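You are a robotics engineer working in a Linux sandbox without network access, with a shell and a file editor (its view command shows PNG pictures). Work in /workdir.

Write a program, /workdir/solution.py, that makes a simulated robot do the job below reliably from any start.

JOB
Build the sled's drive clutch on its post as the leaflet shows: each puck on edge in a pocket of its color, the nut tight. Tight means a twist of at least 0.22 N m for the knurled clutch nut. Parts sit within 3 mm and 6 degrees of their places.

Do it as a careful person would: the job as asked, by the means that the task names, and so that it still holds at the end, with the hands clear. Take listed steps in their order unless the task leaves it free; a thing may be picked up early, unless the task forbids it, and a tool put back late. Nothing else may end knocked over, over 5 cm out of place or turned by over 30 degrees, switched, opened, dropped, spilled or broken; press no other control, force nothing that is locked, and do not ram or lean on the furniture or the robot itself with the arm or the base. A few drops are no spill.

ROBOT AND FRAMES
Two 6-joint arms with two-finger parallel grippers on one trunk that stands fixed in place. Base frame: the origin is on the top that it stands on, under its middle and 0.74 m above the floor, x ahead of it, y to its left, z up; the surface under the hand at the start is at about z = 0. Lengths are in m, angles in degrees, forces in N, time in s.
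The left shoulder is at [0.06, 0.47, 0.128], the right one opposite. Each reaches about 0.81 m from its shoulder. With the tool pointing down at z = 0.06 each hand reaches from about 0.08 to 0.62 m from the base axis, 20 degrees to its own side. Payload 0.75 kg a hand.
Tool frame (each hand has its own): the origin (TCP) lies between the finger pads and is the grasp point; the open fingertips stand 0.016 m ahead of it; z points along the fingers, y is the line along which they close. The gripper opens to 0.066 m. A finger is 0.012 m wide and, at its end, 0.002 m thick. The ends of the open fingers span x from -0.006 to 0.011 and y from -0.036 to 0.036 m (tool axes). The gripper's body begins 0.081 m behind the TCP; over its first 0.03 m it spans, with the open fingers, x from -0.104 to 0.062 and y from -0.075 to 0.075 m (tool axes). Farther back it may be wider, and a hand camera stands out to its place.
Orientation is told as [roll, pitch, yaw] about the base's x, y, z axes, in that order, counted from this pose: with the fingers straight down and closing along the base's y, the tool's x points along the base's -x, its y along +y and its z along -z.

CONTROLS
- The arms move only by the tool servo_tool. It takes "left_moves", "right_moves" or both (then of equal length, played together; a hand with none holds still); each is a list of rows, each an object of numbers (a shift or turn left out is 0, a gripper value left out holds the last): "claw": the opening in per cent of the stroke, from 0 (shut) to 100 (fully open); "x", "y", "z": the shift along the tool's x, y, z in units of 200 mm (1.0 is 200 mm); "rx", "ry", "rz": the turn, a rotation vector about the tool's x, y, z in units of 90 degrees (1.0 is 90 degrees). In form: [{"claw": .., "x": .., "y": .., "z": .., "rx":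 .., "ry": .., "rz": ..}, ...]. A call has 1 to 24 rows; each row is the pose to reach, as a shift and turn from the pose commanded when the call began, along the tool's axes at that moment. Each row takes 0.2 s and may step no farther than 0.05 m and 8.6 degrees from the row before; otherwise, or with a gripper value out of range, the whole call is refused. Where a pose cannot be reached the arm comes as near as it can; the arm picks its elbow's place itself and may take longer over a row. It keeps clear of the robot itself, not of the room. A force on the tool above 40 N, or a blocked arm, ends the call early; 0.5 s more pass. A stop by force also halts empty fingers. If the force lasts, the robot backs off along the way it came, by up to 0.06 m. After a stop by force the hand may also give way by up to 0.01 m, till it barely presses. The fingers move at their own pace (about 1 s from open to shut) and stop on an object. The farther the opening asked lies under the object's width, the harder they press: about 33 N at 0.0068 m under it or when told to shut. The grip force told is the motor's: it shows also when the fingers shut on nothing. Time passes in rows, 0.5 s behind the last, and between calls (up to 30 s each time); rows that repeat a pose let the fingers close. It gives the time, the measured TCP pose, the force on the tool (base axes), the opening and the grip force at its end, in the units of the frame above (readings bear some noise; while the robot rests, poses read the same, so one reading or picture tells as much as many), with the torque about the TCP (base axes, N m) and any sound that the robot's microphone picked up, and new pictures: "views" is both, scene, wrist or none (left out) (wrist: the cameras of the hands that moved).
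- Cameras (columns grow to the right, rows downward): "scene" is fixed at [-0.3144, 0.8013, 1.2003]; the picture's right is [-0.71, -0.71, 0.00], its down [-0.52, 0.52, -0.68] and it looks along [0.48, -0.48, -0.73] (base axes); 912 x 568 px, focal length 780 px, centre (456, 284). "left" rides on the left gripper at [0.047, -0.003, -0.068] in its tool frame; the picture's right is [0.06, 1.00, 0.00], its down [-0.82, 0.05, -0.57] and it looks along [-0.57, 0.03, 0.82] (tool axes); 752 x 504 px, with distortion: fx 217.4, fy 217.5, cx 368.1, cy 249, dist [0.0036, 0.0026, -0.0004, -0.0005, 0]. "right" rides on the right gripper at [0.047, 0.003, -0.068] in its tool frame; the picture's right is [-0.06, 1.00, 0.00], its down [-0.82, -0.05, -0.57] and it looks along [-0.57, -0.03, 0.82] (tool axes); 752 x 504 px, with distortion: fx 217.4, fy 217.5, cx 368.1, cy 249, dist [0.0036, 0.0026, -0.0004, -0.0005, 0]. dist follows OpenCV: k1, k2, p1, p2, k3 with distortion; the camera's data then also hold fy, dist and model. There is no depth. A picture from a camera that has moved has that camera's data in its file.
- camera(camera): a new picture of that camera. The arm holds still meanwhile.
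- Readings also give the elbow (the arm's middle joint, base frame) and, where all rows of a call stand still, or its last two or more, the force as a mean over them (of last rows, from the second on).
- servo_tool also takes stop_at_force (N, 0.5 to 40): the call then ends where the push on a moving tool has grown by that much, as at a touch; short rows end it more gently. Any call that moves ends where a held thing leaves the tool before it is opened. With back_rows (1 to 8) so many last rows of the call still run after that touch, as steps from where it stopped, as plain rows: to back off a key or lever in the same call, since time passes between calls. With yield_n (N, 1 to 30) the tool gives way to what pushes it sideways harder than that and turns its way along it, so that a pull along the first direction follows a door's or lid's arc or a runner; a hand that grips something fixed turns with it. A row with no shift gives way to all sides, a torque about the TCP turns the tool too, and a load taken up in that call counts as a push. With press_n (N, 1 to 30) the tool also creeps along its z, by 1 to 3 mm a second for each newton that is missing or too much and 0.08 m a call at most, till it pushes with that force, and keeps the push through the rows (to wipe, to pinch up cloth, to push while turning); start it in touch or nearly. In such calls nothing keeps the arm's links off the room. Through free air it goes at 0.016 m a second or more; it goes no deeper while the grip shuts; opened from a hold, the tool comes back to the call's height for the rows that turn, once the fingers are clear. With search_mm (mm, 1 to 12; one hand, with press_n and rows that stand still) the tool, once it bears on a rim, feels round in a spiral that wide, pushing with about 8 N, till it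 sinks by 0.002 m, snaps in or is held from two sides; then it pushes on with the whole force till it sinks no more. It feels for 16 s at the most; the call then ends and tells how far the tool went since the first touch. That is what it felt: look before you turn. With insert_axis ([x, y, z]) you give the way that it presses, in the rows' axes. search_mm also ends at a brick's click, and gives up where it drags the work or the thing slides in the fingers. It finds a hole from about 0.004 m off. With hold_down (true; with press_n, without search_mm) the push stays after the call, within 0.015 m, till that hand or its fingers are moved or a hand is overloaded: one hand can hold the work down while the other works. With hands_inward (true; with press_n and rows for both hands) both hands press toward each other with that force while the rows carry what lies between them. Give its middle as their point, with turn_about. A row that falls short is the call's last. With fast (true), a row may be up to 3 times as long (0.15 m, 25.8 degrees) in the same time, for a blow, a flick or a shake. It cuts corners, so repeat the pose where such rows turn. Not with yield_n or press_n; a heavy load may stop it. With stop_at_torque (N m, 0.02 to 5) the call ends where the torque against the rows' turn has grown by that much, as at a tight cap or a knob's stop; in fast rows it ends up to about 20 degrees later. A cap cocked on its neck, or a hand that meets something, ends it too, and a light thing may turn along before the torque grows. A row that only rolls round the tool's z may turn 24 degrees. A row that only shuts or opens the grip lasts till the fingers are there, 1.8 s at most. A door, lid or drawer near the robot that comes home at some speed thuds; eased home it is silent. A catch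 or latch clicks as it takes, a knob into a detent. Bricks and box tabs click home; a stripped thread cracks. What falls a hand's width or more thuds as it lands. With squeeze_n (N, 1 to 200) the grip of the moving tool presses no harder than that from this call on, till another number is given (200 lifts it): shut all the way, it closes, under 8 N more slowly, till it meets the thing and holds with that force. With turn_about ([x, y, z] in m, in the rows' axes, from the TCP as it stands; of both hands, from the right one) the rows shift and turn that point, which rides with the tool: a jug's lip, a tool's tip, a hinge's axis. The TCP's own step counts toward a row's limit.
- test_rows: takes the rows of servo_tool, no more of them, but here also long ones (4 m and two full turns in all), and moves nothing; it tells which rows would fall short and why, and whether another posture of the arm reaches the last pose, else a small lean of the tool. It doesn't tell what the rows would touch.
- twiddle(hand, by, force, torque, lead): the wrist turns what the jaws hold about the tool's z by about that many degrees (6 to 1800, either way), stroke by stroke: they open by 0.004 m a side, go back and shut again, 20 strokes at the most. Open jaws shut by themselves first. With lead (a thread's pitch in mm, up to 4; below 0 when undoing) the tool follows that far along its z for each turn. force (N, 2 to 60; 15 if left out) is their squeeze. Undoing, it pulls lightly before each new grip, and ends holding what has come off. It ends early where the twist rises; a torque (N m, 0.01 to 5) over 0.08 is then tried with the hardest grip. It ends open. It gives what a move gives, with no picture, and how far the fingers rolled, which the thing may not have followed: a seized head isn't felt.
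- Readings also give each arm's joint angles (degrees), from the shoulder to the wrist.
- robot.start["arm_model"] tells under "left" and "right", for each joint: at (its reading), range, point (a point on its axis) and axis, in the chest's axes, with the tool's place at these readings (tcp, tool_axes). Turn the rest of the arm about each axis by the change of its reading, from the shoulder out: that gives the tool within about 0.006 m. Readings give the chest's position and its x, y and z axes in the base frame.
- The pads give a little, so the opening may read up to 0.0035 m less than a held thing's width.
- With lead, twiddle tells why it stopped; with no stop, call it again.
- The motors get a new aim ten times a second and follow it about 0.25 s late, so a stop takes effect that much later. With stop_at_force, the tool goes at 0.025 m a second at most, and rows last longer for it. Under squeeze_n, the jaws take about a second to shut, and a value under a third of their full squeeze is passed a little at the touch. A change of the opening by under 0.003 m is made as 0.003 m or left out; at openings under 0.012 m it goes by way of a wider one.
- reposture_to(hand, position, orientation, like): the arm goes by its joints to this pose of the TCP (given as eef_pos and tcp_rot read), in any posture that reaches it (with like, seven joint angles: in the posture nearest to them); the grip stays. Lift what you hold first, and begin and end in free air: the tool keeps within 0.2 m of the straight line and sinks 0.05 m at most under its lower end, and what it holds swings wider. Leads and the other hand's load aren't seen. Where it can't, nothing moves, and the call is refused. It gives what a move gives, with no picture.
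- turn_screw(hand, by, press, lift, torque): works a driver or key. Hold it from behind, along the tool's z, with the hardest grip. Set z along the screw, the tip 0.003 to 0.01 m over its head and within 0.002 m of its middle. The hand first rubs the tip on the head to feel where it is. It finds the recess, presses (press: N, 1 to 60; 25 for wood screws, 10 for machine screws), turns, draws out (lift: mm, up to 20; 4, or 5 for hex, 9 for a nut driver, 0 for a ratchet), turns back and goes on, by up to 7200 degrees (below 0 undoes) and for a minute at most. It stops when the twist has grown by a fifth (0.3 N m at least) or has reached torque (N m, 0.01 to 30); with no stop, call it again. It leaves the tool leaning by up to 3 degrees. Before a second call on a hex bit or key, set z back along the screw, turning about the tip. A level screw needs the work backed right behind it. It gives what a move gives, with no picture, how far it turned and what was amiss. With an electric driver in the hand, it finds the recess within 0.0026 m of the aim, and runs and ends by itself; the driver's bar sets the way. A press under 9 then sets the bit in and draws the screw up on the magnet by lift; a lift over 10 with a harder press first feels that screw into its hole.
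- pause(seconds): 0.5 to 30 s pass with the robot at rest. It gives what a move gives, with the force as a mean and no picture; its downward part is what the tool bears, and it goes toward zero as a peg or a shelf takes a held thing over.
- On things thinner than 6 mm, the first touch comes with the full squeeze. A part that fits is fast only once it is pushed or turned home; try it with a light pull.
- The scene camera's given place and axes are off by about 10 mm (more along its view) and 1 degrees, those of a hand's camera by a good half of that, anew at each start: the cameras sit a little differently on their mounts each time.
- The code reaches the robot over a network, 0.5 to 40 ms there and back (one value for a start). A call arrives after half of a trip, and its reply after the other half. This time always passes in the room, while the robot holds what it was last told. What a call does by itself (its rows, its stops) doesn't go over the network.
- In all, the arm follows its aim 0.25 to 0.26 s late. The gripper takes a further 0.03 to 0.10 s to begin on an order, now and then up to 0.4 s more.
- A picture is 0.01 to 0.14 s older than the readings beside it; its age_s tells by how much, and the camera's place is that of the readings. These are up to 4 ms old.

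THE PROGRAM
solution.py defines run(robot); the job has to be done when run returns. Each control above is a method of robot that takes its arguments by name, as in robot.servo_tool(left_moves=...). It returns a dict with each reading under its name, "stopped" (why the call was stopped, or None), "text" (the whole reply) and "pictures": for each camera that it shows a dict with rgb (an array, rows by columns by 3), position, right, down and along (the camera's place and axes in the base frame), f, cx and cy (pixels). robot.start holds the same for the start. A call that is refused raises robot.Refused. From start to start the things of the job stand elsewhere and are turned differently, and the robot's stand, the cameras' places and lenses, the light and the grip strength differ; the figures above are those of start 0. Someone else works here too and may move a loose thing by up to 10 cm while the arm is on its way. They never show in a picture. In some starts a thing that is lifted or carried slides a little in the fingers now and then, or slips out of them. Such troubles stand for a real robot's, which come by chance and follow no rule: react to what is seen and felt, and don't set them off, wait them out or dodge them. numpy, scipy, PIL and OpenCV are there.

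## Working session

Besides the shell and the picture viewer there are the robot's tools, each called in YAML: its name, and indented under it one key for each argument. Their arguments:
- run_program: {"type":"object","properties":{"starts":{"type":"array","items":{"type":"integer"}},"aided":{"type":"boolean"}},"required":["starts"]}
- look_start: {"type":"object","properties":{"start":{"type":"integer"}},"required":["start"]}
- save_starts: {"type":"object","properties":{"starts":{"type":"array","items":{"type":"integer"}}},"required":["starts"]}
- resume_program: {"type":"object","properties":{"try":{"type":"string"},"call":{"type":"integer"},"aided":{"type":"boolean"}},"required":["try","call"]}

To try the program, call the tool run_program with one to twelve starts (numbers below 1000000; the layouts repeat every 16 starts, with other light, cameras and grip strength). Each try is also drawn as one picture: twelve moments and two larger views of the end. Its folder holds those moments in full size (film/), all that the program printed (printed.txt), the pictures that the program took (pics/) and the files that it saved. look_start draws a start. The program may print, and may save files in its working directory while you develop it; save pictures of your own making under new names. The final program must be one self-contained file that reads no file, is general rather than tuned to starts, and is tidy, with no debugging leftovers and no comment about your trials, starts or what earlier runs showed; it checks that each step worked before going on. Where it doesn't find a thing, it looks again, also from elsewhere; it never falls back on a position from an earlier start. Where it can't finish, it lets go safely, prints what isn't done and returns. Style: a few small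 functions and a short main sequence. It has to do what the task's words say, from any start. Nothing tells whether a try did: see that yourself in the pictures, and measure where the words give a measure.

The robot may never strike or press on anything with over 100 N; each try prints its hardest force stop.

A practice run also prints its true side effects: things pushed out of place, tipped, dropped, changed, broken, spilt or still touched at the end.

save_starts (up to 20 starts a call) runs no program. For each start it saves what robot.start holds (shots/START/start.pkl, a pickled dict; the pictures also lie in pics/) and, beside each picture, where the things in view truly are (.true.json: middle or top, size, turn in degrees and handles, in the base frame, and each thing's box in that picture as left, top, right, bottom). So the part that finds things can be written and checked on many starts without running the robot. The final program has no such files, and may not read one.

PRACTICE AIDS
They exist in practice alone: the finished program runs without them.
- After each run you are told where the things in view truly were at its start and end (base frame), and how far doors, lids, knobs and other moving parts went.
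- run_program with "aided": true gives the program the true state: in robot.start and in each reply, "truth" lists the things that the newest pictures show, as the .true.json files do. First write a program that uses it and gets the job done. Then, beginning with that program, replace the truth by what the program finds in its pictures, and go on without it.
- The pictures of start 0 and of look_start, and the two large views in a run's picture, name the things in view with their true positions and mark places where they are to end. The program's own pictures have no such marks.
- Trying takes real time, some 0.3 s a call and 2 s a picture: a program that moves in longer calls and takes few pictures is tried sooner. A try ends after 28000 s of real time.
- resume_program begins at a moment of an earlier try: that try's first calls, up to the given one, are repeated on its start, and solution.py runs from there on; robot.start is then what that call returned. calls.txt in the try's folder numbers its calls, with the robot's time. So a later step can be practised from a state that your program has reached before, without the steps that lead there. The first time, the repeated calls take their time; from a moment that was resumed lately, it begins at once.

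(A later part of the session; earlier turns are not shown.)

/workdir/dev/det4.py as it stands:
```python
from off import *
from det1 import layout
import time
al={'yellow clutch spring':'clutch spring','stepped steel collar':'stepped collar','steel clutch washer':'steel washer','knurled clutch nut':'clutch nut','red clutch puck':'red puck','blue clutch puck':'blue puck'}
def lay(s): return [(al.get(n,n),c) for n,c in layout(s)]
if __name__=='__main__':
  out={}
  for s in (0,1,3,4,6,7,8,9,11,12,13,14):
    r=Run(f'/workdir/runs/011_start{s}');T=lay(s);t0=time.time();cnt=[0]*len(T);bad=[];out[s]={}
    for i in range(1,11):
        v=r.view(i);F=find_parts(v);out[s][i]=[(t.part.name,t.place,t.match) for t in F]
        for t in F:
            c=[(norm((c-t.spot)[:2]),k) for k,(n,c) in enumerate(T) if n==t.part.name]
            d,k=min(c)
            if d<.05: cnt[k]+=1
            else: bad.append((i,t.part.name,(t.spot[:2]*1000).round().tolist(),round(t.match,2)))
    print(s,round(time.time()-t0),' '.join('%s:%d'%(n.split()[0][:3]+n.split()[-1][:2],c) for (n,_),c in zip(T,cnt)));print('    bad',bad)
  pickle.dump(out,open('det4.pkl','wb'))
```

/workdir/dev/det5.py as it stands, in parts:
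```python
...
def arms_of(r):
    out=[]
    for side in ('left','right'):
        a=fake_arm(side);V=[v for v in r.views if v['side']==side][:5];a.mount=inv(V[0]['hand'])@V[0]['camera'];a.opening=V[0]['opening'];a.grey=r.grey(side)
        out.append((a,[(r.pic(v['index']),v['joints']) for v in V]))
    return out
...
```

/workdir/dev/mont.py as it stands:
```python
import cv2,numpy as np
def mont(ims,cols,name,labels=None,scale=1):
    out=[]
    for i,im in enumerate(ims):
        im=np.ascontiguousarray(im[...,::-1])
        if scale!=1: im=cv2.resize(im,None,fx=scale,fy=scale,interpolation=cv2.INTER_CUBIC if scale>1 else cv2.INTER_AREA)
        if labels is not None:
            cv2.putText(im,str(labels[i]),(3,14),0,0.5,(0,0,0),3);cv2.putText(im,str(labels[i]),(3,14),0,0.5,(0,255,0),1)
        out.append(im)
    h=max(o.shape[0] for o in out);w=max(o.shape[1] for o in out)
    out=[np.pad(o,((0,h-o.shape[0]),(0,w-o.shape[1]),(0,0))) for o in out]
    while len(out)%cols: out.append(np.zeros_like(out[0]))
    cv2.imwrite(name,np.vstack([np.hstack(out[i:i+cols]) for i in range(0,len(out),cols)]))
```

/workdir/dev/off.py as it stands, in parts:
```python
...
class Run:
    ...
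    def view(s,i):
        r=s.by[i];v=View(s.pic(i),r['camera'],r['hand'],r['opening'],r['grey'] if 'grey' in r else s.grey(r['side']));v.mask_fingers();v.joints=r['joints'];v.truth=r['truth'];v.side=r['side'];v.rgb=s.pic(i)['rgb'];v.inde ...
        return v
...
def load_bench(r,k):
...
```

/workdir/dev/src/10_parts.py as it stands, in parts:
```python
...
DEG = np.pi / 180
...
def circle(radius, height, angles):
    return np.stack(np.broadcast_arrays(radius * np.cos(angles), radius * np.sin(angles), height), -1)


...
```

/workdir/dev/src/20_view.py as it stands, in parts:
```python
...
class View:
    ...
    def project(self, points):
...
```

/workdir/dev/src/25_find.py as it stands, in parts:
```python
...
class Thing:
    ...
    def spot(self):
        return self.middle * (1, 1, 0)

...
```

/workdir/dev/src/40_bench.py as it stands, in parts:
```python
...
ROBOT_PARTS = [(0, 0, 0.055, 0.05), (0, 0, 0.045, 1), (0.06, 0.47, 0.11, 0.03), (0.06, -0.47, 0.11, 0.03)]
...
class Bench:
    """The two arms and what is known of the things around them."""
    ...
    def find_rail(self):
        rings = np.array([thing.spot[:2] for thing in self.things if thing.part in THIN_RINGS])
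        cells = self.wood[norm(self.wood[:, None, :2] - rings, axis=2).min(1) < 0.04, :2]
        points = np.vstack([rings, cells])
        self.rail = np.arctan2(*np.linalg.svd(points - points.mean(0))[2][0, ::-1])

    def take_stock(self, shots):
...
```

```bash
cd /workdir && cat dev/det8.py dev/det5.py dev/off.py dev/wrap.py; cat runs/043_start115/printed.txt | head -50; head -60 runs/043_start115/dev.txt
```

```text
from off import *
from det5 import arms_of
from det4 import lay
import time
def bench_of(s):
    r=Run(f'/workdir/runs/011_start{s}');b=Bench.__new__(Bench);A=arms_of(r)
    b.left,b.right=A[0][0],A[1][0];b.things=[];b.mounted=[];b.missed=[];b.fixtures=np.array(ROBOT_PARTS)
    for a,_ in A: a.find_mount=lambda p:None
    return b,dict(A)
if __name__=='__main__':
  for s in (0,1,3,4,6,7,8,9,11,12,13,14)[int(sys.argv[1])::2]:
    b,shots=bench_of(s);t0=time.time();b.take_stock(shots);T=lay(s);o=[]
    for n,c in T:
        d,m=min([(norm((c-t.spot)[:2]),t.match) for t in b.things if t.part.name==n]+[(9,0)])
        o.append('%s:%d/%.1f'%(n.split()[0][:3]+n.split()[-1][:2],d*1000,m)+'!!!!'*int(d>.025))
    print(s,round(time.time()-t0),'front %.2f'%b.front,len(b.fixtures),' '.join(o),flush=True)
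    pickle.dump(dict(fixtures=b.fixtures,wood=b.wood,front=b.front,things=[(t.part.name,t.place,t.match) for t in b.things],err=[b.left.error,b.right.error]),open(f'/tmp/bench{s}.pkl','wb'))
from off import *
from det4 import lay
import time
def arms_of(r):
    out=[]
    for side in ('left','right'):
        a=fake_arm(side);V=[v for v in r.views if v['side']==side][:5];a.mount=inv(V[0]['hand'])@V[0]['camera'];a.opening=V[0]['opening'];a.grey=r.grey(side)
        out.append((a,[(r.pic(v['index']),v['joints']) for v in V]))
    return out
if __name__=='__main__':
  out={}
  for s in (0,1,3,4,6,7,8,9,11,12,13,14)[int(sys.argv[1])::2]:
    r=Run(f'/workdir/runs/011_start{s}');T=lay(s);t0=time.time();cnt=[0]*len(T);bad=[];errs=[];known={}
    for a,shots in arms_of(r):
      for rise,least in ((.024,.55),(.009,.45),(.006,.45)):
        a.sightings=[];F=[]
        for sh in shots:
            v=a.view_of(*sh)
            for t in find_parts(v,rise):
                F.append((v,t))
                if t.match>least and t.part not in PUCKS: a.note(v,t,RAIL_TOP*(t.part.height<.005),t.part is not SEAT and t.part)
        a.calibrate(known)
      G=[Thing(t.part,a.hand_at(v.joints)@inv(v.hand)@t.place,t.match) for v,t in F]
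      for p in RINGS:
          S=[t.spot for t in G if t.part is p and t.match>.55]
          if len(S)>0 and p is not SEAT and p not in known: known[p]=np.median(S,0)
      print('  ',a.side,a.error/DEG,len(a.sightings))
      e=[]
      for t in G:
            d,k=min((norm((c-t.spot)[:2]),k) for k,(n,c) in enumerate(T) if n==t.part.name)
            if d<.035: cnt[k]+=1;e.append(d)
            else: bad.append((t.part.name,(t.spot[:2]*1000).round().tolist(),round(t.match,2)))
      errs.append(np.percentile(e,(50,90))*1000)
    print(s,round(time.time()-t0),' '.join('%s:%d'%(n.split()[0][:3]+n.split()[-1][:2],c) for (n,_),c in zip(T,cnt)),errs);print('    bad',[b for b in bad if 'puck' not in b[0]],sum('puck' in b[0] for b in bad),flush=True)
"""offline helpers: load the source and a run's views"""
import glob,pickle,os,sys
sys.path.insert(0,'/workdir/dev')
from mont import mont
for _f in sorted(glob.glob('/workdir/dev/src/*.py')): exec(compile(open(_f).read(),_f,'exec'))
LOG=lambda *a:None
np.set_printoptions(precision=2,suppress=True,linewidth=200)
class Run:
    def __init__(s,n):
        s.dir=glob.glob('/workdir/runs/%03d_*'%n)[0] if isinstance(n,int) else n
        d=pickle.load(open(s.dir+'/log.pkl','rb'));s.log=d['log'];s.views=d['views'];s.start=d['start'];s.d=d
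        s.files=[f for f in sorted(glob.glob(s.dir+'/pics/*.png'),key=lambda f:int(os.path.basename(f).split('_')[0])) if not os.path.basename(f).startswith('000')]
        s.pics=[p for l in s.log for p in l[2].get('pictures',{}).values()]
        s.files=s.files[-len(s.pics):]
        s.greys={};s.by={v['index']:v for v in s.views}
    def pic(s,i): return dict(s.pics[i-1],rgb=cv2.imread(s.files[i-1])[...,::-1].copy())
    def grey(s,side):
        if side not in s.greys: s.greys[side]=np.median([s.pic(v['index'])['rgb'][:200] for v in [v for v in s.views if v['side']==side][:5]],(0,1,2))
        return s.greys[side]
    def view(s,i):
        r=s.by[i];v=View(s.pic(i),r['camera'],r['hand'],r['opening'],r['grey'] if 'grey' in r else s.grey(r['side']));v.mask_fingers();v.joints=r['joints'];v.truth=r['truth'];v.side=r['side'];v.rgb=s.pic(i)['rgb'];v.index=i
        return v
def overlay(v,items,sc=3,pad=10,gamma=.7,box=None):
    """items: (outline, place[, covers])"""
    U=[v.project(carry(it[1],visible_edges(v,*it)[0])) for it in items]
    im=cv2.resize((255*(v.rgb/255)**gamma).astype(np.uint8),None,fx=sc,fy=sc,interpolation=cv2.INTER_CUBIC)
    for k,uv in enumerate(U):
        for p in (uv+.5)*sc-.5: cv2.circle(im,(int(round(p[0])),int(round(p[1]))),1,[(0,255,0),(255,0,255),(0,255,255)][k%3],-1)
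    if box is None:
        u=np.vstack(U) if U and sum(map(len,U)) else np.array([[200,100],[550,300]]);box=[max(0,u[:,0].min()-pad),max(0,u[:,1].min()-pad),u[:,0].max()+pad,u[:,1].max()+pad]
    return im[int(box[1]*sc):int(box[3]*sc),int(box[0]*sc):int(box[2]*sc)]
class FakeRobot:
    def __init__(s,start): s.start=start
    def reposture_to(s,**k): return s.start
def fake_arm(side,s=0):
    return Arm(FakeRobot(pickle.load(open(f'/workdir/shots/{s}/start.pkl','rb'))),side)
import io as _io
def load_bench(r,k):
    class U(pickle.Unpickler):
        def persistent_load(s,k):
            if isinstance(k,tuple):
                v=View(*pickle.loads(k[1]));v.mask_fingers();return v
            return None if k in('robot','reply') else globals()[k[6:]] if k.startswith('class ') else {p.name:p for p in RINGS+PUCKS}[k]
    b=U(_io.BytesIO(r.d['check'][k][1])).load()[0]
    for a in (b.left,b.right): a.__dict__.setdefault('failed',[])
    b.fixtures[:4]=ROBOT_PARTS
    return b


# ---- development only
import pickle as _pickle, traceback as _tb, time as _time, io as _io, base64 as _b64, zlib as _z
np.set_printoptions(precision=1, suppress=True, linewidth=250)
_LINES = []
def _say(*a, loud=False):
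    t = ' '.join(str(x) for x in a); _LINES.append(t)
    if loud: print(t[:300])
class _Rec:
    def __init__(s, robot):
        s._r = robot; s.Refused = robot.Refused; s.start = robot.start; s.log = []; s.n = globals().get("BASE", 0); s.truth = robot.start.get('truth'); s.t = 0; s.pics = 0
    def __getattr__(s, name):
        f = getattr(s._r, name)
        def g(**kw):
            r = f(**kw); s.n += 1
            if r.get('truth'): s.truth = r['truth']
            s.t = r.get('time', s.t)
            for p in r.get('pictures', {}).values(): s.pics += 1; p['index'] = s.pics
            s.log.append((name, kw, {k: (v if k != 'pictures' else {c: {a: b for a, b in p.items() if a != 'rgb'} for c, p in v.items()}) for k, v in r.items()}))
            extra = [l for l in r['text'].split('\n') if not l.startswith(('time', 'left_', 'right_', 'chest', 'taken')) and 'joints allow a turn' not in l]
            extra = [l for l in extra if not l.startswith(('stop', 'the commanded'))]
            if extra or r['stopped']: _say('   !!', s.n, name, str(r['stopped'])[:110], [l[:260] for l in extra if not l.startswith(('stop', 'the commanded'))])
            return r
        return g
_views = []
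_view_of = Arm.view_of
def _view_of2(self, picture, joints):
    v = _view_of(self, picture, joints); v.index = picture.get('index'); v._pic = picture
    _views.append(dict(index=v.index, side=self.side, joints=joints, camera=v.camera, hand=v.hand, opening=v.opening, grey=v.grey, truth=REC.truth, n=REC.n))
    return v
Arm.view_of = _view_of2
def _parts(): return {p.name: p for p in globals().values() if isinstance(p, Part)}
def _dumps(x):
    class P(_pickle.Pickler):
        def persistent_id(s, o):
            if isinstance(o, Part): return o.name
            if isinstance(o, _Rec): return 'robot'
            if isinstance(o, View): return ('view', _pickle.dumps(({k: (np.uint8(x) if k == 'rgb' else x) for k, x in o._pic.items()}, o.camera, o.hand, o.opening, o.grey)))
            if isinstance(o, type) and o.__name__ in ('Thing', 'Arm', 'Bench', 'Step'): return 'class ' + o.__name__
            if isinstance(o, dict) and 'text' in o and 'stopped' in o: return 'reply'
    b = _io.BytesIO(); P(b).dump(x); return b.getvalue()
def _loads(b):
    class U(_pickle.Unpickler):
        def persistent_load(s, k):
            if isinstance(k, tuple):
                a = _pickle.loads(k[1]); v = View(*a); v.mask_fingers(); v._pic = a[0]; return v
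            return REC if k == 'robot' else REC.start if k == 'reply' else globals()[k[6:]] if k.startswith('class ') else _parts()[k]
    return U(_io.BytesIO(b)).load()
_CHECK = {}; _EVENTS = []
def _true(part, near):
    words = part.name.split(); T = [t for t in REC.truth or [] if all(w in t['name'] for w in words)]
    if not T: return None
    return min(T, key=lambda t: norm(np.array(t['centre']) - near))
def _tt(part, near):
    t = _true(part, near)
    return '' if t is None else 'TRUE %s z%d tilt%d' % (np.round(np.array(t['centre'][:2]) * 1000).astype(int), round((t['centre'][2] if part in PUCKS else t['foot_top_z'][0]) * 1000), t['tilt'])
def _rel(bench, part, near):
    t = _true(part, near); ref = [_true(p, bench.post.spot) for p in [m.part for m in bench.mounted if m.part in (BUSHING, WHITE_WASHER, SHEAVE, COLLAR)]]
    ref = [r['centre'][:2] for r in ref if r]
    if t is None: return ''
    post = np.round(np.array(ref[0] if ref else t['centre'][:2]) / .05 - (0, .6)) * .05 + (0, .03)
    return 'TRUE %s z%d tilt%d' % ((np.array(t['centre'][:2]) - post) * 1000, round((t['centre'][2] if part in PUCKS else t['foot_top_z'][0]) * 1000), t['tilt'])
def _mid(bench, place, part): return (carry(place, UP * (0 if part in PUCKS else part.height / 2)) - bench.post.place[:3, 3]) * 1000
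def LOG(tag, *a):
    o = None
    if tag == 'checkpoint':
        _CHECK[a[1]] = (REC.n, _dumps(a)); o = ('=====', a[1], 'call', REC.n, 't', round(REC.t))
    elif tag == 'seen':
        v, t = a; o = ('#%d' % v.index, t.part.name, t.place[:3, 3] * 1000, 'tilt %d' % (np.arccos(np.clip(t.place[2, 2], -1, 1)) / DEG), 'm%.2f' % t.match, _tt(t.part, t.spot)); _EVENTS.append((tag, v.index, t.part.name, t.place))
    elif tag == 'gripped':
        arm, h = a; o = (arm.side, h.place[:3, 3] * 1000, 'open %.1f' % (arm.opening * 1000), 'tipz %.1f' % (arm.hand[2, 3] * 1000), 'lean %d' % round(angle_between(arm.hand[:3, 2], -UP) / DEG), 'F%d' % arm.reply[arm.side + '_grasp_force'])
    elif tag == 'held':
        v, h, pl, m = a; new = inv(v.hand) @ pl; o = ('#%d' % v.index, 'shift', (new - h.place)[:3, 3] * 1000, 'turn', turn_of(new @ inv(h.place)) / DEG, 'm%.2f' % m, 'open %.1f' % (v.opening * 1000)); _EVENTS.append((tag, v.index, h.part.name, pl))
    elif tag == 'aside':
        arm, h, hand = a; o = (arm.side, hand[:3, 3] * 1000, 'got', arm.hand[:3, 3] * 1000, np.array(arm.reply[arm.side + '_contact_force']))
    elif tag == 'stack':
        v, pl, m, z = a; o = ('#%d' % v.index, carry(pl, UP * z) * 1000 - (0, 0, z * 1000), 'tilt', pl[:2, 2] / DEG, 'yaw %.1f' % (np.arctan2(pl[1, 0], pl[0, 0]) / DEG), 'm%.2f' % m); _EVENTS.append((tag, v.index, 'post', pl))
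    elif tag in ('sighted', 'through', 'settled', 'low'):
        b, v, h, st = a; pl = v.hand @ h.place; P = b.post.place @ st.place
        o = ((inv(P) @ pl)[[0, 2], 3] * 1000 if h.part in PUCKS else _mid(b, pl, h.part)[:2], 'z%.1f' % ((pl - b.post.place)[2, 3] * 1000), 'tilt', (inv(P) @ pl)[:2, 2] / DEG, _rel(b, h.part, pl[:3, 3]) if tag in ('sighted', 'through') else 'call %d' % REC.n)
    elif tag == 'seated':
        v, st, seat, pl, m = a; o = ('#%d' % v.index, st.part.name, (pl - seat)[:3, 3] * 1000, 'a%.0f' % (angle_between(pl[:3, 2], seat[:3, 2]) / DEG), 'm%.2f' % m, _tt(st.part, pl[:3, 3])); _EVENTS.append((tag, v.index, st.part.name, pl))
    elif tag == 'caught':
        v, t = a; o = ('#%d' % v.index, t.middle * 1000, 'tilt %d' % (np.arccos(np.clip(t.place[2, 2], -1, 1)) / DEG), 'm%.2f' % t.match, 'merit %.2f' % merit(v, t)); _EVENTS.append((tag, v.index, t.part.name, t.place))
    elif tag == 'new':
        v, t, now, before = a; o = (t.middle * 1000, 'now %.2f before %.2f' % (now.match, before.match))
    elif tag == 'found':
        t, = a; o = ('#%d' % REC.pics, t.part.name, t.middle * 1000, 'tilt %d' % (np.arccos(np.clip(t.place[2, 2], -1, 1)) / DEG), 'm%.2f' % t.match, _tt(t.part, t.spot)); _EVENTS.append((tag, REC.pics, t.part.name, t.place))
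    elif tag == 'stroke':
        arm, tw, st = a; ax = (arm.hand @ inv(TIPS)); o = (' '.join('%.2f' % t for t in tw[1:]), 'roll %d' % (arm.joints[5] / DEG), 'drift', (ax[:2, 3] - st) * 1000, 'tipz %.1f' % (arm.hand[2, 3] * 1000))
        if REC.start.get('truth'): arm.picture(); t = _true(NUT, ax[:3, 3]); o += (t and (t['yaw'], t['foot_top_z'][0], t['tilt']),)
    elif tag == 'MISHAP': o = (REC.n, str(a[0])[:200])
    else: o = a
    _say(' ', tag, *o)
_run = run
_print = print
def run(robot):
    global REC
    REC = _Rec(robot); t0 = _time.process_time()
    try:
        if 'STATE' in globals(): resume(*_loads(_z.decompress(_b64.b64decode(STATE))))
        else: _run(REC)
    except Exception as e: _say(_tb.format_exc()); print(repr(e))
    print('cpu', round(_time.process_time() - t0), 'calls', REC.n, 'time', round(REC.t), 'checkpoint', list(_CHECK)[-1:])
    open('dev.txt', 'w').write('\n'.join(_LINES) + '\n')
    _pickle.dump(dict(log=REC.log, views=_views, check=_CHECK, events=_EVENTS, start={k: v for k, v in robot.start.items() if k != 'pictures'}), open('log.pkl', 'wb'))
Mishap: the steel washer has no room around it
Mishap: the black spring seat has no room around it
Mishap: the steel washer has no room around it
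Mishap: the black spring seat has no room around it
Mishap: the steel washer has no room around it
Mishap: the black spring seat has no room around it
Mishap: the black spring seat has no room around it
Mishap: the black spring seat has no room around it
Mishap: the black spring seat has no room around it
Stopped, because the black spring seat can't be found. Not done: bronze bushing, white thrust washer, sliding sheave, black spring seat, clutch spring, black spring seat, red puck, blue puck, red puck, blue puck, red puck, blue puck, stepped collar, clutch cover, steel washer, clutch nut, tightening the nut.
cpu 329 calls 292 time 1106 checkpoint []
  stack #11 [352.3 184.8   1.4] tilt [-0.2  0.1] yaw -0.0 m0.65
  stack #12 [351.  185.4  -0.4] tilt [-0.5  0. ] yaw 0.0 m0.78
  stack #13 [351.1 185.    0.2] tilt [-0.1 -0.2] yaw -0.0 m0.71
  stack #14 [352.2 185.4   0.6] tilt [-0.   0.3] yaw 0.0 m0.71
  stack #15 [351.7 186.4  -0.3] tilt [-0.4  0.4] yaw 0.0 m0.77
  stack #16 [352.  184.6  -0.5] tilt [ 0.1 -0.1] yaw 0.0 m0.76
  MISHAP 46 the steel washer has no room around it
  found #20 steel washer [ 526.3 -174.1   13.2] tilt 0 m0.69 TRUE [ 515 -175] z14 tilt0
  MISHAP 62 the black spring seat has no room around it
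  found #23 black spring seat [521.4 -98.9  17. ] tilt 0 m0.58 TRUE [ 515 -105] z14 tilt0
  MISHAP 75 the steel washer has no room around it
  found #26 steel washer [ 525.5 -173.4   13.3] tilt 0 m0.69 TRUE [ 515 -175] z14 tilt0
  MISHAP 88 the black spring seat has no room around it
  found #29 black spring seat [521.6 -99.1  16.3] tilt 0 m0.59 TRUE [ 515 -105] z14 tilt0
  MISHAP 101 the steel washer has no room around it
  found #31 steel washer [507.1  81.1  22.2] tilt 67 m0.54 TRUE [ 515 -175] z14 tilt0
  MISHAP 111 the black spring seat has no room around it
  found #45 black spring seat [817.9 217.4  17.6] tilt 0 m0.45 TRUE [515 -30] z14 tilt0
  MISHAP 171 the black spring seat has no room around it
  found #48 black spring seat [818.8 226.   18.7] tilt 0 m0.43 TRUE [515 -30] z14 tilt0
  MISHAP 183 the black spring seat has no room around it
  found #51 black spring seat [819.4 225.4  19.1] tilt 0 m0.44 TRUE [515 -30] z14 tilt0
  MISHAP 195 the black spring seat has no room around it
```

```bash
cd /workdir/dev && cat > stock1.py <<'EOF'
from off import *
import matplotlib
EOF
python -c "import matplotlib" ; cat > stock1.py <<'EOF'
from off import *
from det5 import arms_of
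def bench_of(d):
    r=Run(d);b=Bench.__new__(Bench);A=arms_of(r)
    b.left,b.right=A[0][0],A[1][0];b.things=[];b.mounted=[];b.missed=[];b.fixtures=np.array(ROBOT_PARTS);b.rail=np.pi/2
    for a,_ in A: a.find_mount=lambda p:None
    return r,b,dict(A)
def plot(b,r=None):
    im=np.full((800,1400,3),255,np.uint8)
    P=lambda x,y:(int(700-y*1000),int(800-x*1000))
    for x,y,rad,top in b.fixtures: cv2.circle(im,P(x,y),int(rad*1000),(0,0,255) if abs(top-.045)>1e-6 else (200,150,0),1)
    for x,y,rad,top in b.wood: cv2.circle(im,P(x,y),int(rad*1000),(0,120,200),1)
    for t in b.things: cv2.circle(im,P(*t.spot[:2]),int(t.part.radius*1000),(0,0,0),2);cv2.putText(im,t.part.name.split()[-1],P(*t.spot[:2]),0,.4,(0,0,0))
    return im
if __name__=='__main__':
    r,b,shots=bench_of(sys.argv[1]);b.take_stock(shots);b.find_rail()
    print('front',b.front,'rail',b.rail/DEG,[a.error/DEG for a in (b.left,b.right)])
    for t in b.things: print(t.part.name,t.middle*1000,round(t.match,2))
    cv2.imwrite('/workdir/v/map.png',plot(b))
    pickle.dump(dict(fixtures=b.fixtures,wood=b.wood,front=b.front,rail=b.rail,things=[(t.part.name,t.place,t.match) for t in b.things],err=[b.left.error,b.right.error]),open('/tmp/benchX.pkl','wb'))
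EOF
time python stock1.py /workdir/runs/043_start115
```

```text
front 0.07800000000000043 rail 89.18664145932864 [array([-0.  ,  0.1 , -0.25,  2.79,  1.18,  0.15,  0.01, -0.05]), array([-0.16, -0.01,  0.61, -0.01,  0.94, -0.91,  0.04,  0.12])]
post [352.35 184.25  88.3 ] 0.92
sliding sheave [285.17 403.36  26.04] 0.91
clutch cover [600.12 537.92   7.39] 0.48
clutch spring [481.86 198.94  10.5 ] 1.74
bronze bushing [243.95 235.42  10.84] 1.71
stepped collar [ 458.85 -279.12    8.37] 1.55
white thrust washer [520.73  51.05  17.07] 1.54
clutch nut [ 290.77 -281.03    7.09] 1.42
steel washer [ 516.1  -174.06   16.08] 1.4
blue puck [ 305.76 -142.58   17.19] 1.33
black spring seat [ 517.11 -103.51   16.64] 1.29
red puck [306.6  -94.9   14.88] 0.85
blue puck [ 306.32 -191.13   18.  ] 0.74
red puck [311.52  -2.75  15.37] 0.71
red puck [311.09  45.75  14.25] 0.67
black spring seat [520.61 -27.39  14.94] 0.59
blue puck [312.04 -51.13  16.82] 0.54Traceback (most recent call last):
  File "<string>", line 1, in <module>
    import matplotlib
ModuleNotFoundError: No module named 'matplotlib'

real	0m36.573s
user	0m35.352s
sys	0m1.693s
```

View /workdir/v/map.png

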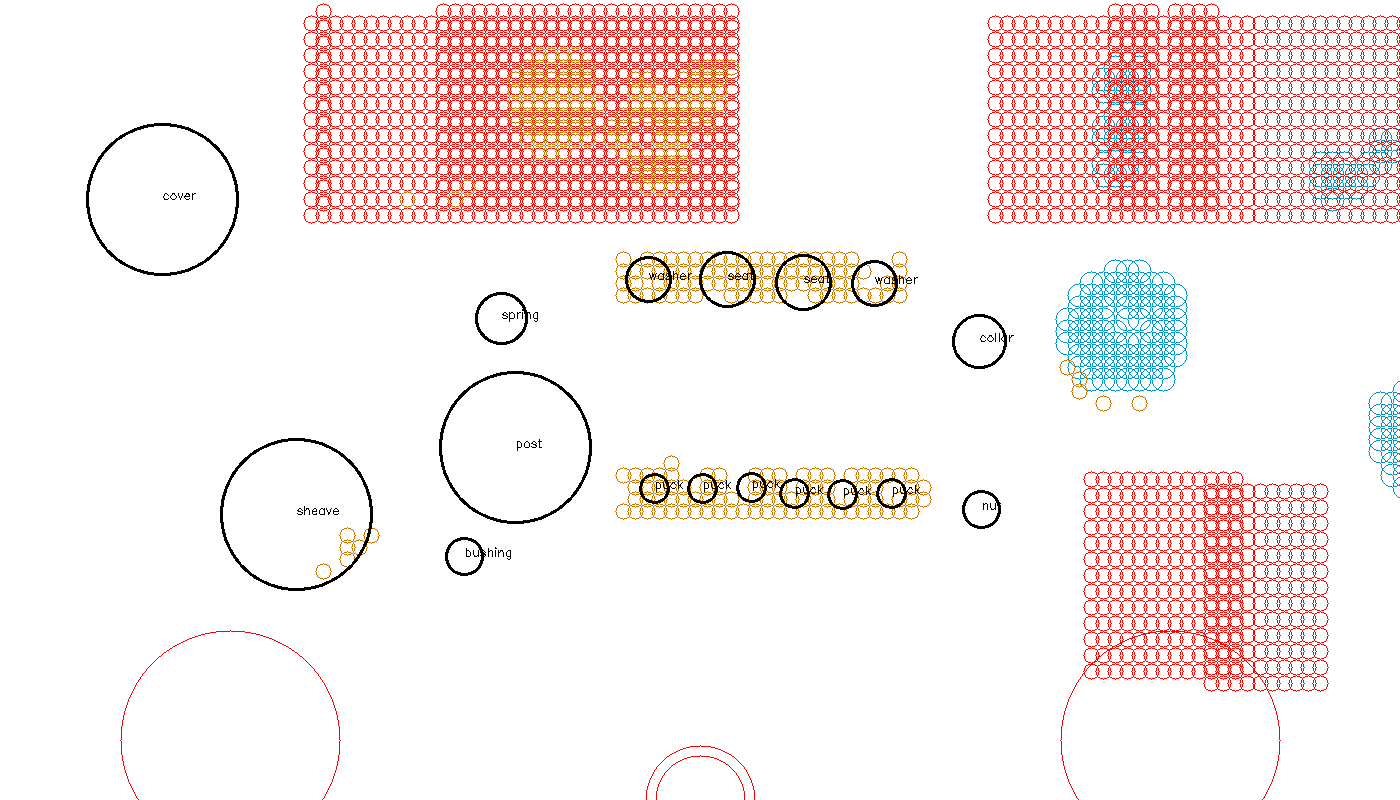

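```bash
cd /workdir/dev && cat > t1.py <<'EOF'
from stock1 import *
r=Run('/workdir/runs/043_start115')
ims=[]
for i in (1,4,5):
    v=r.view(i);im=v.rgb.copy()
    for p in v.project(np.array([[.108,y,0] for y in np.arange(-.62,-.38,.02)])): cv2.circle(im,tuple(int(x) for x in p),2,(255,0,0),-1)
    ims.append(im)
cv2.imwrite('/workdir/v/t.png',np.hstack(ims[1:])[...,::-1])
EOF
python t1.py; ls ../shots | head -80 | tr '\n' ' '; python - <<'EOF'
import json,glob
for s in range(16):
    f=glob.glob(f'/workdir/shots/{s}/pics/*scene*.true.json')
    if not f: print(s,'none');continue
    d=json.load(open(f[0]));T=d if isinstance(d,list) else d.get('things',d)
    print(s,[(t['name'][:14],[round(x,2) for x in t['centre'][:2]],t.get('yaw')) for t in T if 'leaflet' in t['name'] or 'sheet' in t['name']])
EOF
```

```text
0 1 10 11 12 13 14 15 2 2000 2001 2002 2003 2004 2005 2006 2007 2008 2009 2010 2011 2012 2013 2014 2015 2016 2017 2018 2019 2020 2021 2022 2023 2024 2025 2026 2027 2028 2029 2030 2031 2032 2033 2034 2035 2036 2037 2038 2039 2040 2041 2042 2043 2044 2045 2046 2047 2048 2049 2050 2051 2052 2053 2054 2055 2056 2057 2058 3 4 5 6 7 8 9 98 0 []
1 []
2 []
3 []
4 []
5 []
6 []
7 []
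8 []
9 []
10 []
11 []
12 []
13 []
14 []
15 []
```

View /workdir/v/t.png

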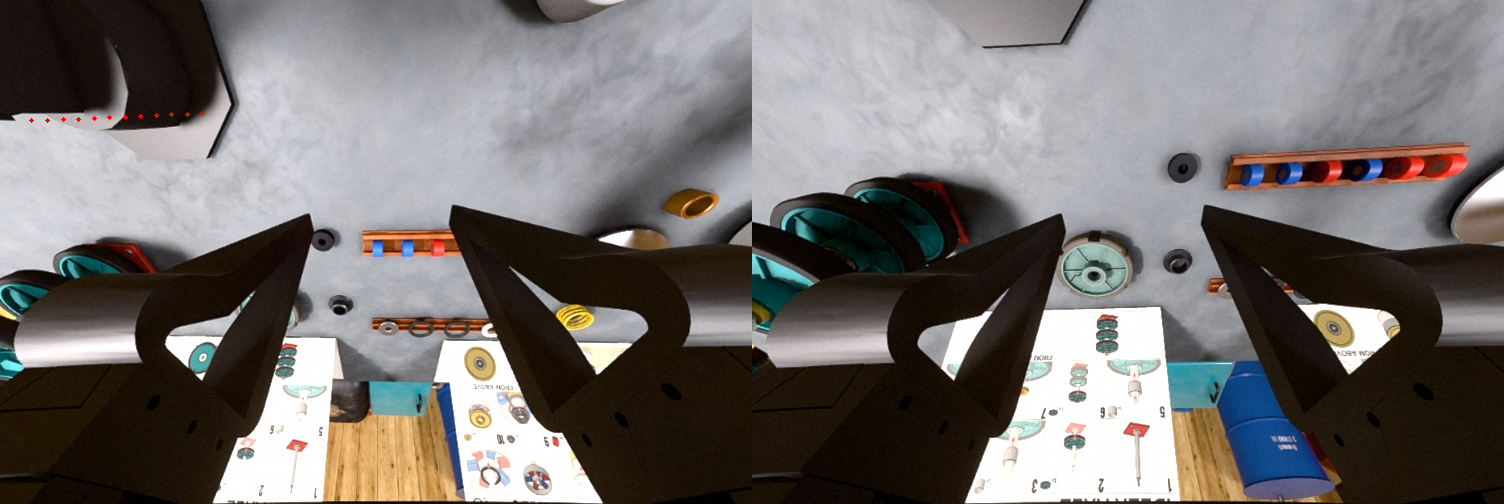

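```bash
cd /workdir/dev && cat > t2.py <<'EOF'
from off import *
for d in sorted(glob.glob('/workdir/runs/04[3]_*')+glob.glob('/workdir/runs/039_*')+glob.glob('/workdir/runs/032_*')):
    r=Run(d)
    if 0 not in r.d['check']: continue
    try: b=load_bench(r,0)
    except Exception as e: print(d,e);continue
    F=b.fixtures[4:];F=F[abs(F[:,3]-.024)<1e-6]
    ys=np.sort(F[:,1]);br=np.where(np.diff(ys)>.03)[0]
    seg=[(ys[a],ys[c]) for a,c in zip(np.r_[0,br+1],np.r_[br,len(ys)-1])]
    print(os.path.basename(d),'front %.2f'%b.front,'rail %d'%(b.rail/DEG),[('%.2f..%.2f'%s,'x %.2f..%.2f'%(F[(F[:,1]>=s[0])&(F[:,1]<=s[1]),0].min(),F[(F[:,1]>=s[0])&(F[:,1]<=s[1]),0].max())) for s in seg])
EOF
python t2.py; grep -n "" ../runs/043_start2055/dev.txt | sed -n '/===== 5/,$p' | cut -c1-200
```

```text
032_start101 front 0.47 rail -90 [('-0.68..-0.26', 'x 0.51..0.52'), ('-0.03..0.39', 'x 0.51..0.54')]
032_start102 front 0.44 rail -92 [('-0.74..-0.31', 'x 0.48..0.49'), ('-0.06..0.38', 'x 0.49..0.50')]
032_start103 front 0.49 rail -90 [('-0.69..-0.26', 'x 0.52..0.54'), ('-0.03..0.39', 'x 0.54..0.55')]
032_start108 front 0.53 rail 88 [('-0.80..-0.42', 'x 0.57..0.58'), ('-0.18..0.24', 'x 0.58..0.60')]
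032_start111 front 0.53 rail -90 [('-0.74..-0.31', 'x 0.57..0.58'), ('-0.06..0.34', 'x 0.57..0.60')]
032_start96 front 0.52 rail 89 [('-0.73..-0.31', 'x 0.56..0.57'), ('-0.06..0.36', 'x 0.57..0.58')]
032_start97 front 0.47 rail 92 [('-0.80..-0.39', 'x 0.52..0.54'), ('-0.16..0.24', 'x 0.51..0.52')]
032_start99 front 0.53 rail 88 [('-0.74..-0.31', 'x 0.57..0.58'), ('-0.04..0.39', 'x 0.58..0.60')]
039_start100 front 0.49 rail -90 [('-0.80..-0.36', 'x 0.54..0.55'), ('-0.09..0.33', 'x 0.52..0.54')]
039_start106 front 0.49 rail 88 [('-0.75..-0.31', 'x 0.52..0.55'), ('-0.04..0.39', 'x 0.52..0.55')]
039_start107 front 0.43 rail -90 [('-0.79..-0.37', 'x 0.46..0.48'), ('-0.12..0.30', 'x 0.48..0.49')]
039_start109 front 0.49 rail 89 [('-0.80..-0.46', 'x 0.52..0.54'), ('-0.21..0.21', 'x 0.54..0.54')]
039_start110 front 0.53 rail -90 [('-0.74..-0.31', 'x 0.57..0.58'), ('-0.08..0.34', 'x 0.57..0.58')]
039_start2050 front 0.49 rail -90 [('-0.80..-0.36', 'x 0.52..0.54'), ('-0.10..0.32', 'x 0.52..0.52')]
039_start2053 front 0.47 rail 89 [('-0.67..-0.25', 'x 0.51..0.52'), ('-0.03..0.39', 'x 0.51..0.52')]
039_start98 front 0.49 rail 89 [('-0.80..-0.34', 'x 0.54..0.55'), ('-0.09..0.32', 'x 0.52..0.54')]
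043_start104 front 0.55 rail 89 [('-0.56..-0.30', 'x 0.60..0.61'), ('-0.02..0.35', 'x 0.58..0.60')]
043_start105 front 0.44 rail 89 [('-0.80..-0.40', 'x 0.48..0.49'), ('-0.02..0.40', 'x 0.48..0.49')]
043_start113 front 0.47 rail 89 [('-0.80..-0.40', 'x 0.51..0.52'), ('-0.16..0.24', 'x 0.51..0.52')]
043_start116 front 0.49 rail -90 [('-0.80..-0.36', 'x 0.54..0.55'), ('-0.09..0.33', 'x 0.52..0.54')]
043_start117 front 0.47 rail 88 [('-0.67..-0.26', 'x 0.51..0.52'), ('-0.03..0.39', 'x 0.51..0.52')]
043_start123 front 0.43 rail -92 [('-0.79..-0.36', 'x 0.46..0.48'), ('-0.12..0.30', 'x 0.48..0.49')]
043_start124 front 0.53 rail 88 [('-0.80..-0.42', 'x 0.57..0.58'), ('-0.18..0.24', 'x 0.58..0.60')]
043_start127 front 0.53 rail -91 [('-0.76..-0.31', 'x 0.57..0.58'), ('-0.07..0.34', 'x 0.58..0.60')]
043_start2045 front 0.49 rail 89 [('-0.80..-0.46', 'x 0.52..0.54'), ('-0.21..0.21', 'x 0.52..0.54')]
043_start2048 front 0.53 rail 88 [('-0.73..-0.31', 'x 0.57..0.58'), ('-0.06..0.36', 'x 0.58..0.60')]
043_start2055 front 0.49 rail 89 [('-0.69..-0.26', 'x 0.52..0.54'), ('-0.03..0.39', 'x 0.54..0.54')]
86:  checkpoint ===== 5 call 181 t 400
87:  seen #45 black spring seat [470.4 -52.2  17.6] tilt 1 m0.68 TRUE [468 -55] z14 tilt0
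88:  gripped right [-0.4 -0.  -2.9] open 52.5 tipz 14.7 lean 10 F21
89:  aside right [120.   5.   1.] got [120.4   5.6   5.9] [-0.4  0.2 -0.7]
90:  seen #46 black spring seat [118.5   1.6   1. ] tilt 0 m0.60 TRUE [116   6] z0 tilt0
91:  gripped left [ 1.3  0.  -0.1] open 51.9 tipz 1.0 lean 0 F21
92:   !! 217 servo_tool stopped in row 6 (left hand): the held thing left the tool; the commanded pose is now the measured one []
93:  MISHAP 217 the left arm was stopped in row 6 (left hand): the held thing left the tool
94:  stack #47 [306.  224.4   0.2] tilt [-0.1 -0.2] yaw 11.3 m0.58
95:  seated #47 black spring seat [-0.5 -1.3 -1.5] a3 m0.51 TRUE [300 230] z80 tilt0
96:  stack #48 [306.2 224.7   0.1] tilt [-0.2 -0.1] yaw 11.7 m0.58
97:  seated #48 black spring seat [ 0.4 -1.4 -5.1] a5 m0.49 TRUE [300 230] z80 tilt0
98:  stack #49 [305.9 223.8   0.2] tilt [-0.1 -0. ] yaw 11.4 m0.61
99:  seated #49 black spring seat [-1.  -0.3 -2.8] a2 m0.47 TRUE [300 230] z80 tilt0
100:  caught #51 [305.9 223.1 108.7] tilt 0 m0.52 merit 0.37
101:  caught #51 [332.5 263.3  93.8] tilt 0 m0.26 merit 0.11
102:  caught #52 [305.5 223.4 106.6] tilt 0 m0.43 merit 0.28
103:  caught #52 [261.8 225.1  93.6] tilt 0 m0.23 merit 0.23
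104:  caught #53 [305.3 225.5 120.9] tilt 0 m0.39 merit 0.24
105:  caught #53 [264.7 200.1  89.9] tilt 0 m0.26 merit 0.26
106:  caught #54 [305.7 223.3 106.8] tilt 0 m0.54 merit 0.39
107:  caught #54 [356.6 219.4  81.4] tilt 0 m0.25 merit 0.25
108:  found #56 black spring seat [427.9  81.8  15.3] tilt 20 m0.51 TRUE [430  89] z-3 tilt16
109:  seen #57 black spring seat [433.1  82.   12.8] tilt 0 m0.55 TRUE [430  89] z-3 tilt16
110:  seen #58 black spring seat [433.8  82.4  10.8] tilt 1 m0.49 TRUE [430  89] z-3 tilt16
111:  MISHAP 254 the black spring seat isn't between the fingers
112:  found #59 black spring seat [423.3  80.1  18.4] tilt 0 m0.50 TRUE [427  87] z-1 tilt6
113:  seen #60 black spring seat [427.6  88.5   8.4] tilt 3 m0.52 TRUE [427  87] z-1 tilt6
114:  MISHAP 268 the black spring seat isn't between the fingers
115:  found #61 black spring seat [423.9  80.5  17. ] tilt 0 m0.47 TRUE [427  87] z-1 tilt6
116:  seen #62 black spring seat [429.4  79.3   6.3] tilt 3 m0.49 TRUE [427  87] z-1 tilt6
117:  MISHAP 286 the black spring seat isn't between the fingers
118:  caught #67 [306.  223.  109.4] tilt 0 m0.51 merit 0.36
119:  caught #67 [333.5 262.4  87. ] tilt 0 m0.25 merit 0.10
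120:  caught #68 [304.6 225.9 106.8] tilt 0 m0.51 merit 0.36
121:  caught #68 [261.7 224.4 106. ] tilt 0 m0.23 merit 0.23
122:  caught #69 [306.1 222.9 110.8] tilt 0 m0.42 merit 0.27
123:  caught #69 [265.5 200.5  91. ] tilt 0 m0.26 merit 0.11
124:  caught #70 [305.  226.5 120.4] tilt 0 m0.46 merit 0.31
125:  caught #70 [263.8 202.2  92.5] tilt 0 m0.25 merit 0.25
```

```bash
cd /workdir/dev && cat ev.py; PAD=35 SC=4 COLS=3 python ev.py ../runs/043_start2055 56 57 58 59 60 61 62; python - <<'EOF'
from off import *
r=Run('/workdir/runs/043_start2055')
for i in (57,60,62):
    print(i,r.by[i]['side'],r.by[i]['hand'][:3,3]*1000,[ (t['name'],t['centre'],t['foot_top_z'],t['tilt'],t['yaw'],t['size'] if 'size' in t else '') for t in r.by[i]['truth'] if 'seat' in t['name'] or 'rail' in t['name']])
EOF
```

```text
"""ev.py RUNDIR idx... : overlays of the logged fits"""
from off import *
def show(r,idx,out='/workdir/v/ev.png',cols=3,sc=3,pad=25,tags=None):
    P={p.name:p for p in RINGS+PUCKS};ims=[]
    for i in idx:
        v=r.view(i);items=[(P[n].outline,pl) for tag,j,n,pl in r.d['events'] if j==i and (tags is None or tag in tags)]
        im=overlay(v,items,sc=sc,pad=pad).copy();cv2.putText(im,str(i),(5,20),0,.7,(255,255,0),2);ims.append(im)
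    mont(ims,cols,out)
if __name__=='__main__':
    tags=os.environ.get('TAGS');show(Run('/workdir/runs/'+sys.argv[1]),[int(a) for a in sys.argv[2:]],tags=tags and tags.split(','),cols=int(os.environ.get('COLS',3)),pad=int(os.environ.get('PAD',25)),sc=int(os.environ.get('SC',3)))
57 left [428.41  81.76  56.48] [('black spring seat', [0.3, 0.23, 0.082], [0.08, 0.084], 0, -116.0, [0.054, 0.054, 0.004]), ('black spring seat', [0.43, 0.089, 0.009], [-0.003, 0.021], 16, -119.0, [0.054, 0.054, 0.004])]
60 right [421.68  81.17  49.02] [('black spring seat', [0.3, 0.23, 0.082], [0.08, 0.084], 0, -116.0, [0.054, 0.054, 0.004]), ('black spring seat', [0.427, 0.087, 0.005], [-0.001, 0.011], 6, -121.0, [0.054, 0.054, 0.004])]
62 left [424.94  81.7   47.06] [('black spring seat', [0.3, 0.23, 0.082], [0.08, 0.084], 0, -116.0, [0.054, 0.054, 0.004]), ('black spring seat', [0.427, 0.087, 0.005], [-0.001, 0.011], 6, -121.0, [0.054, 0.054, 0.004])]
```

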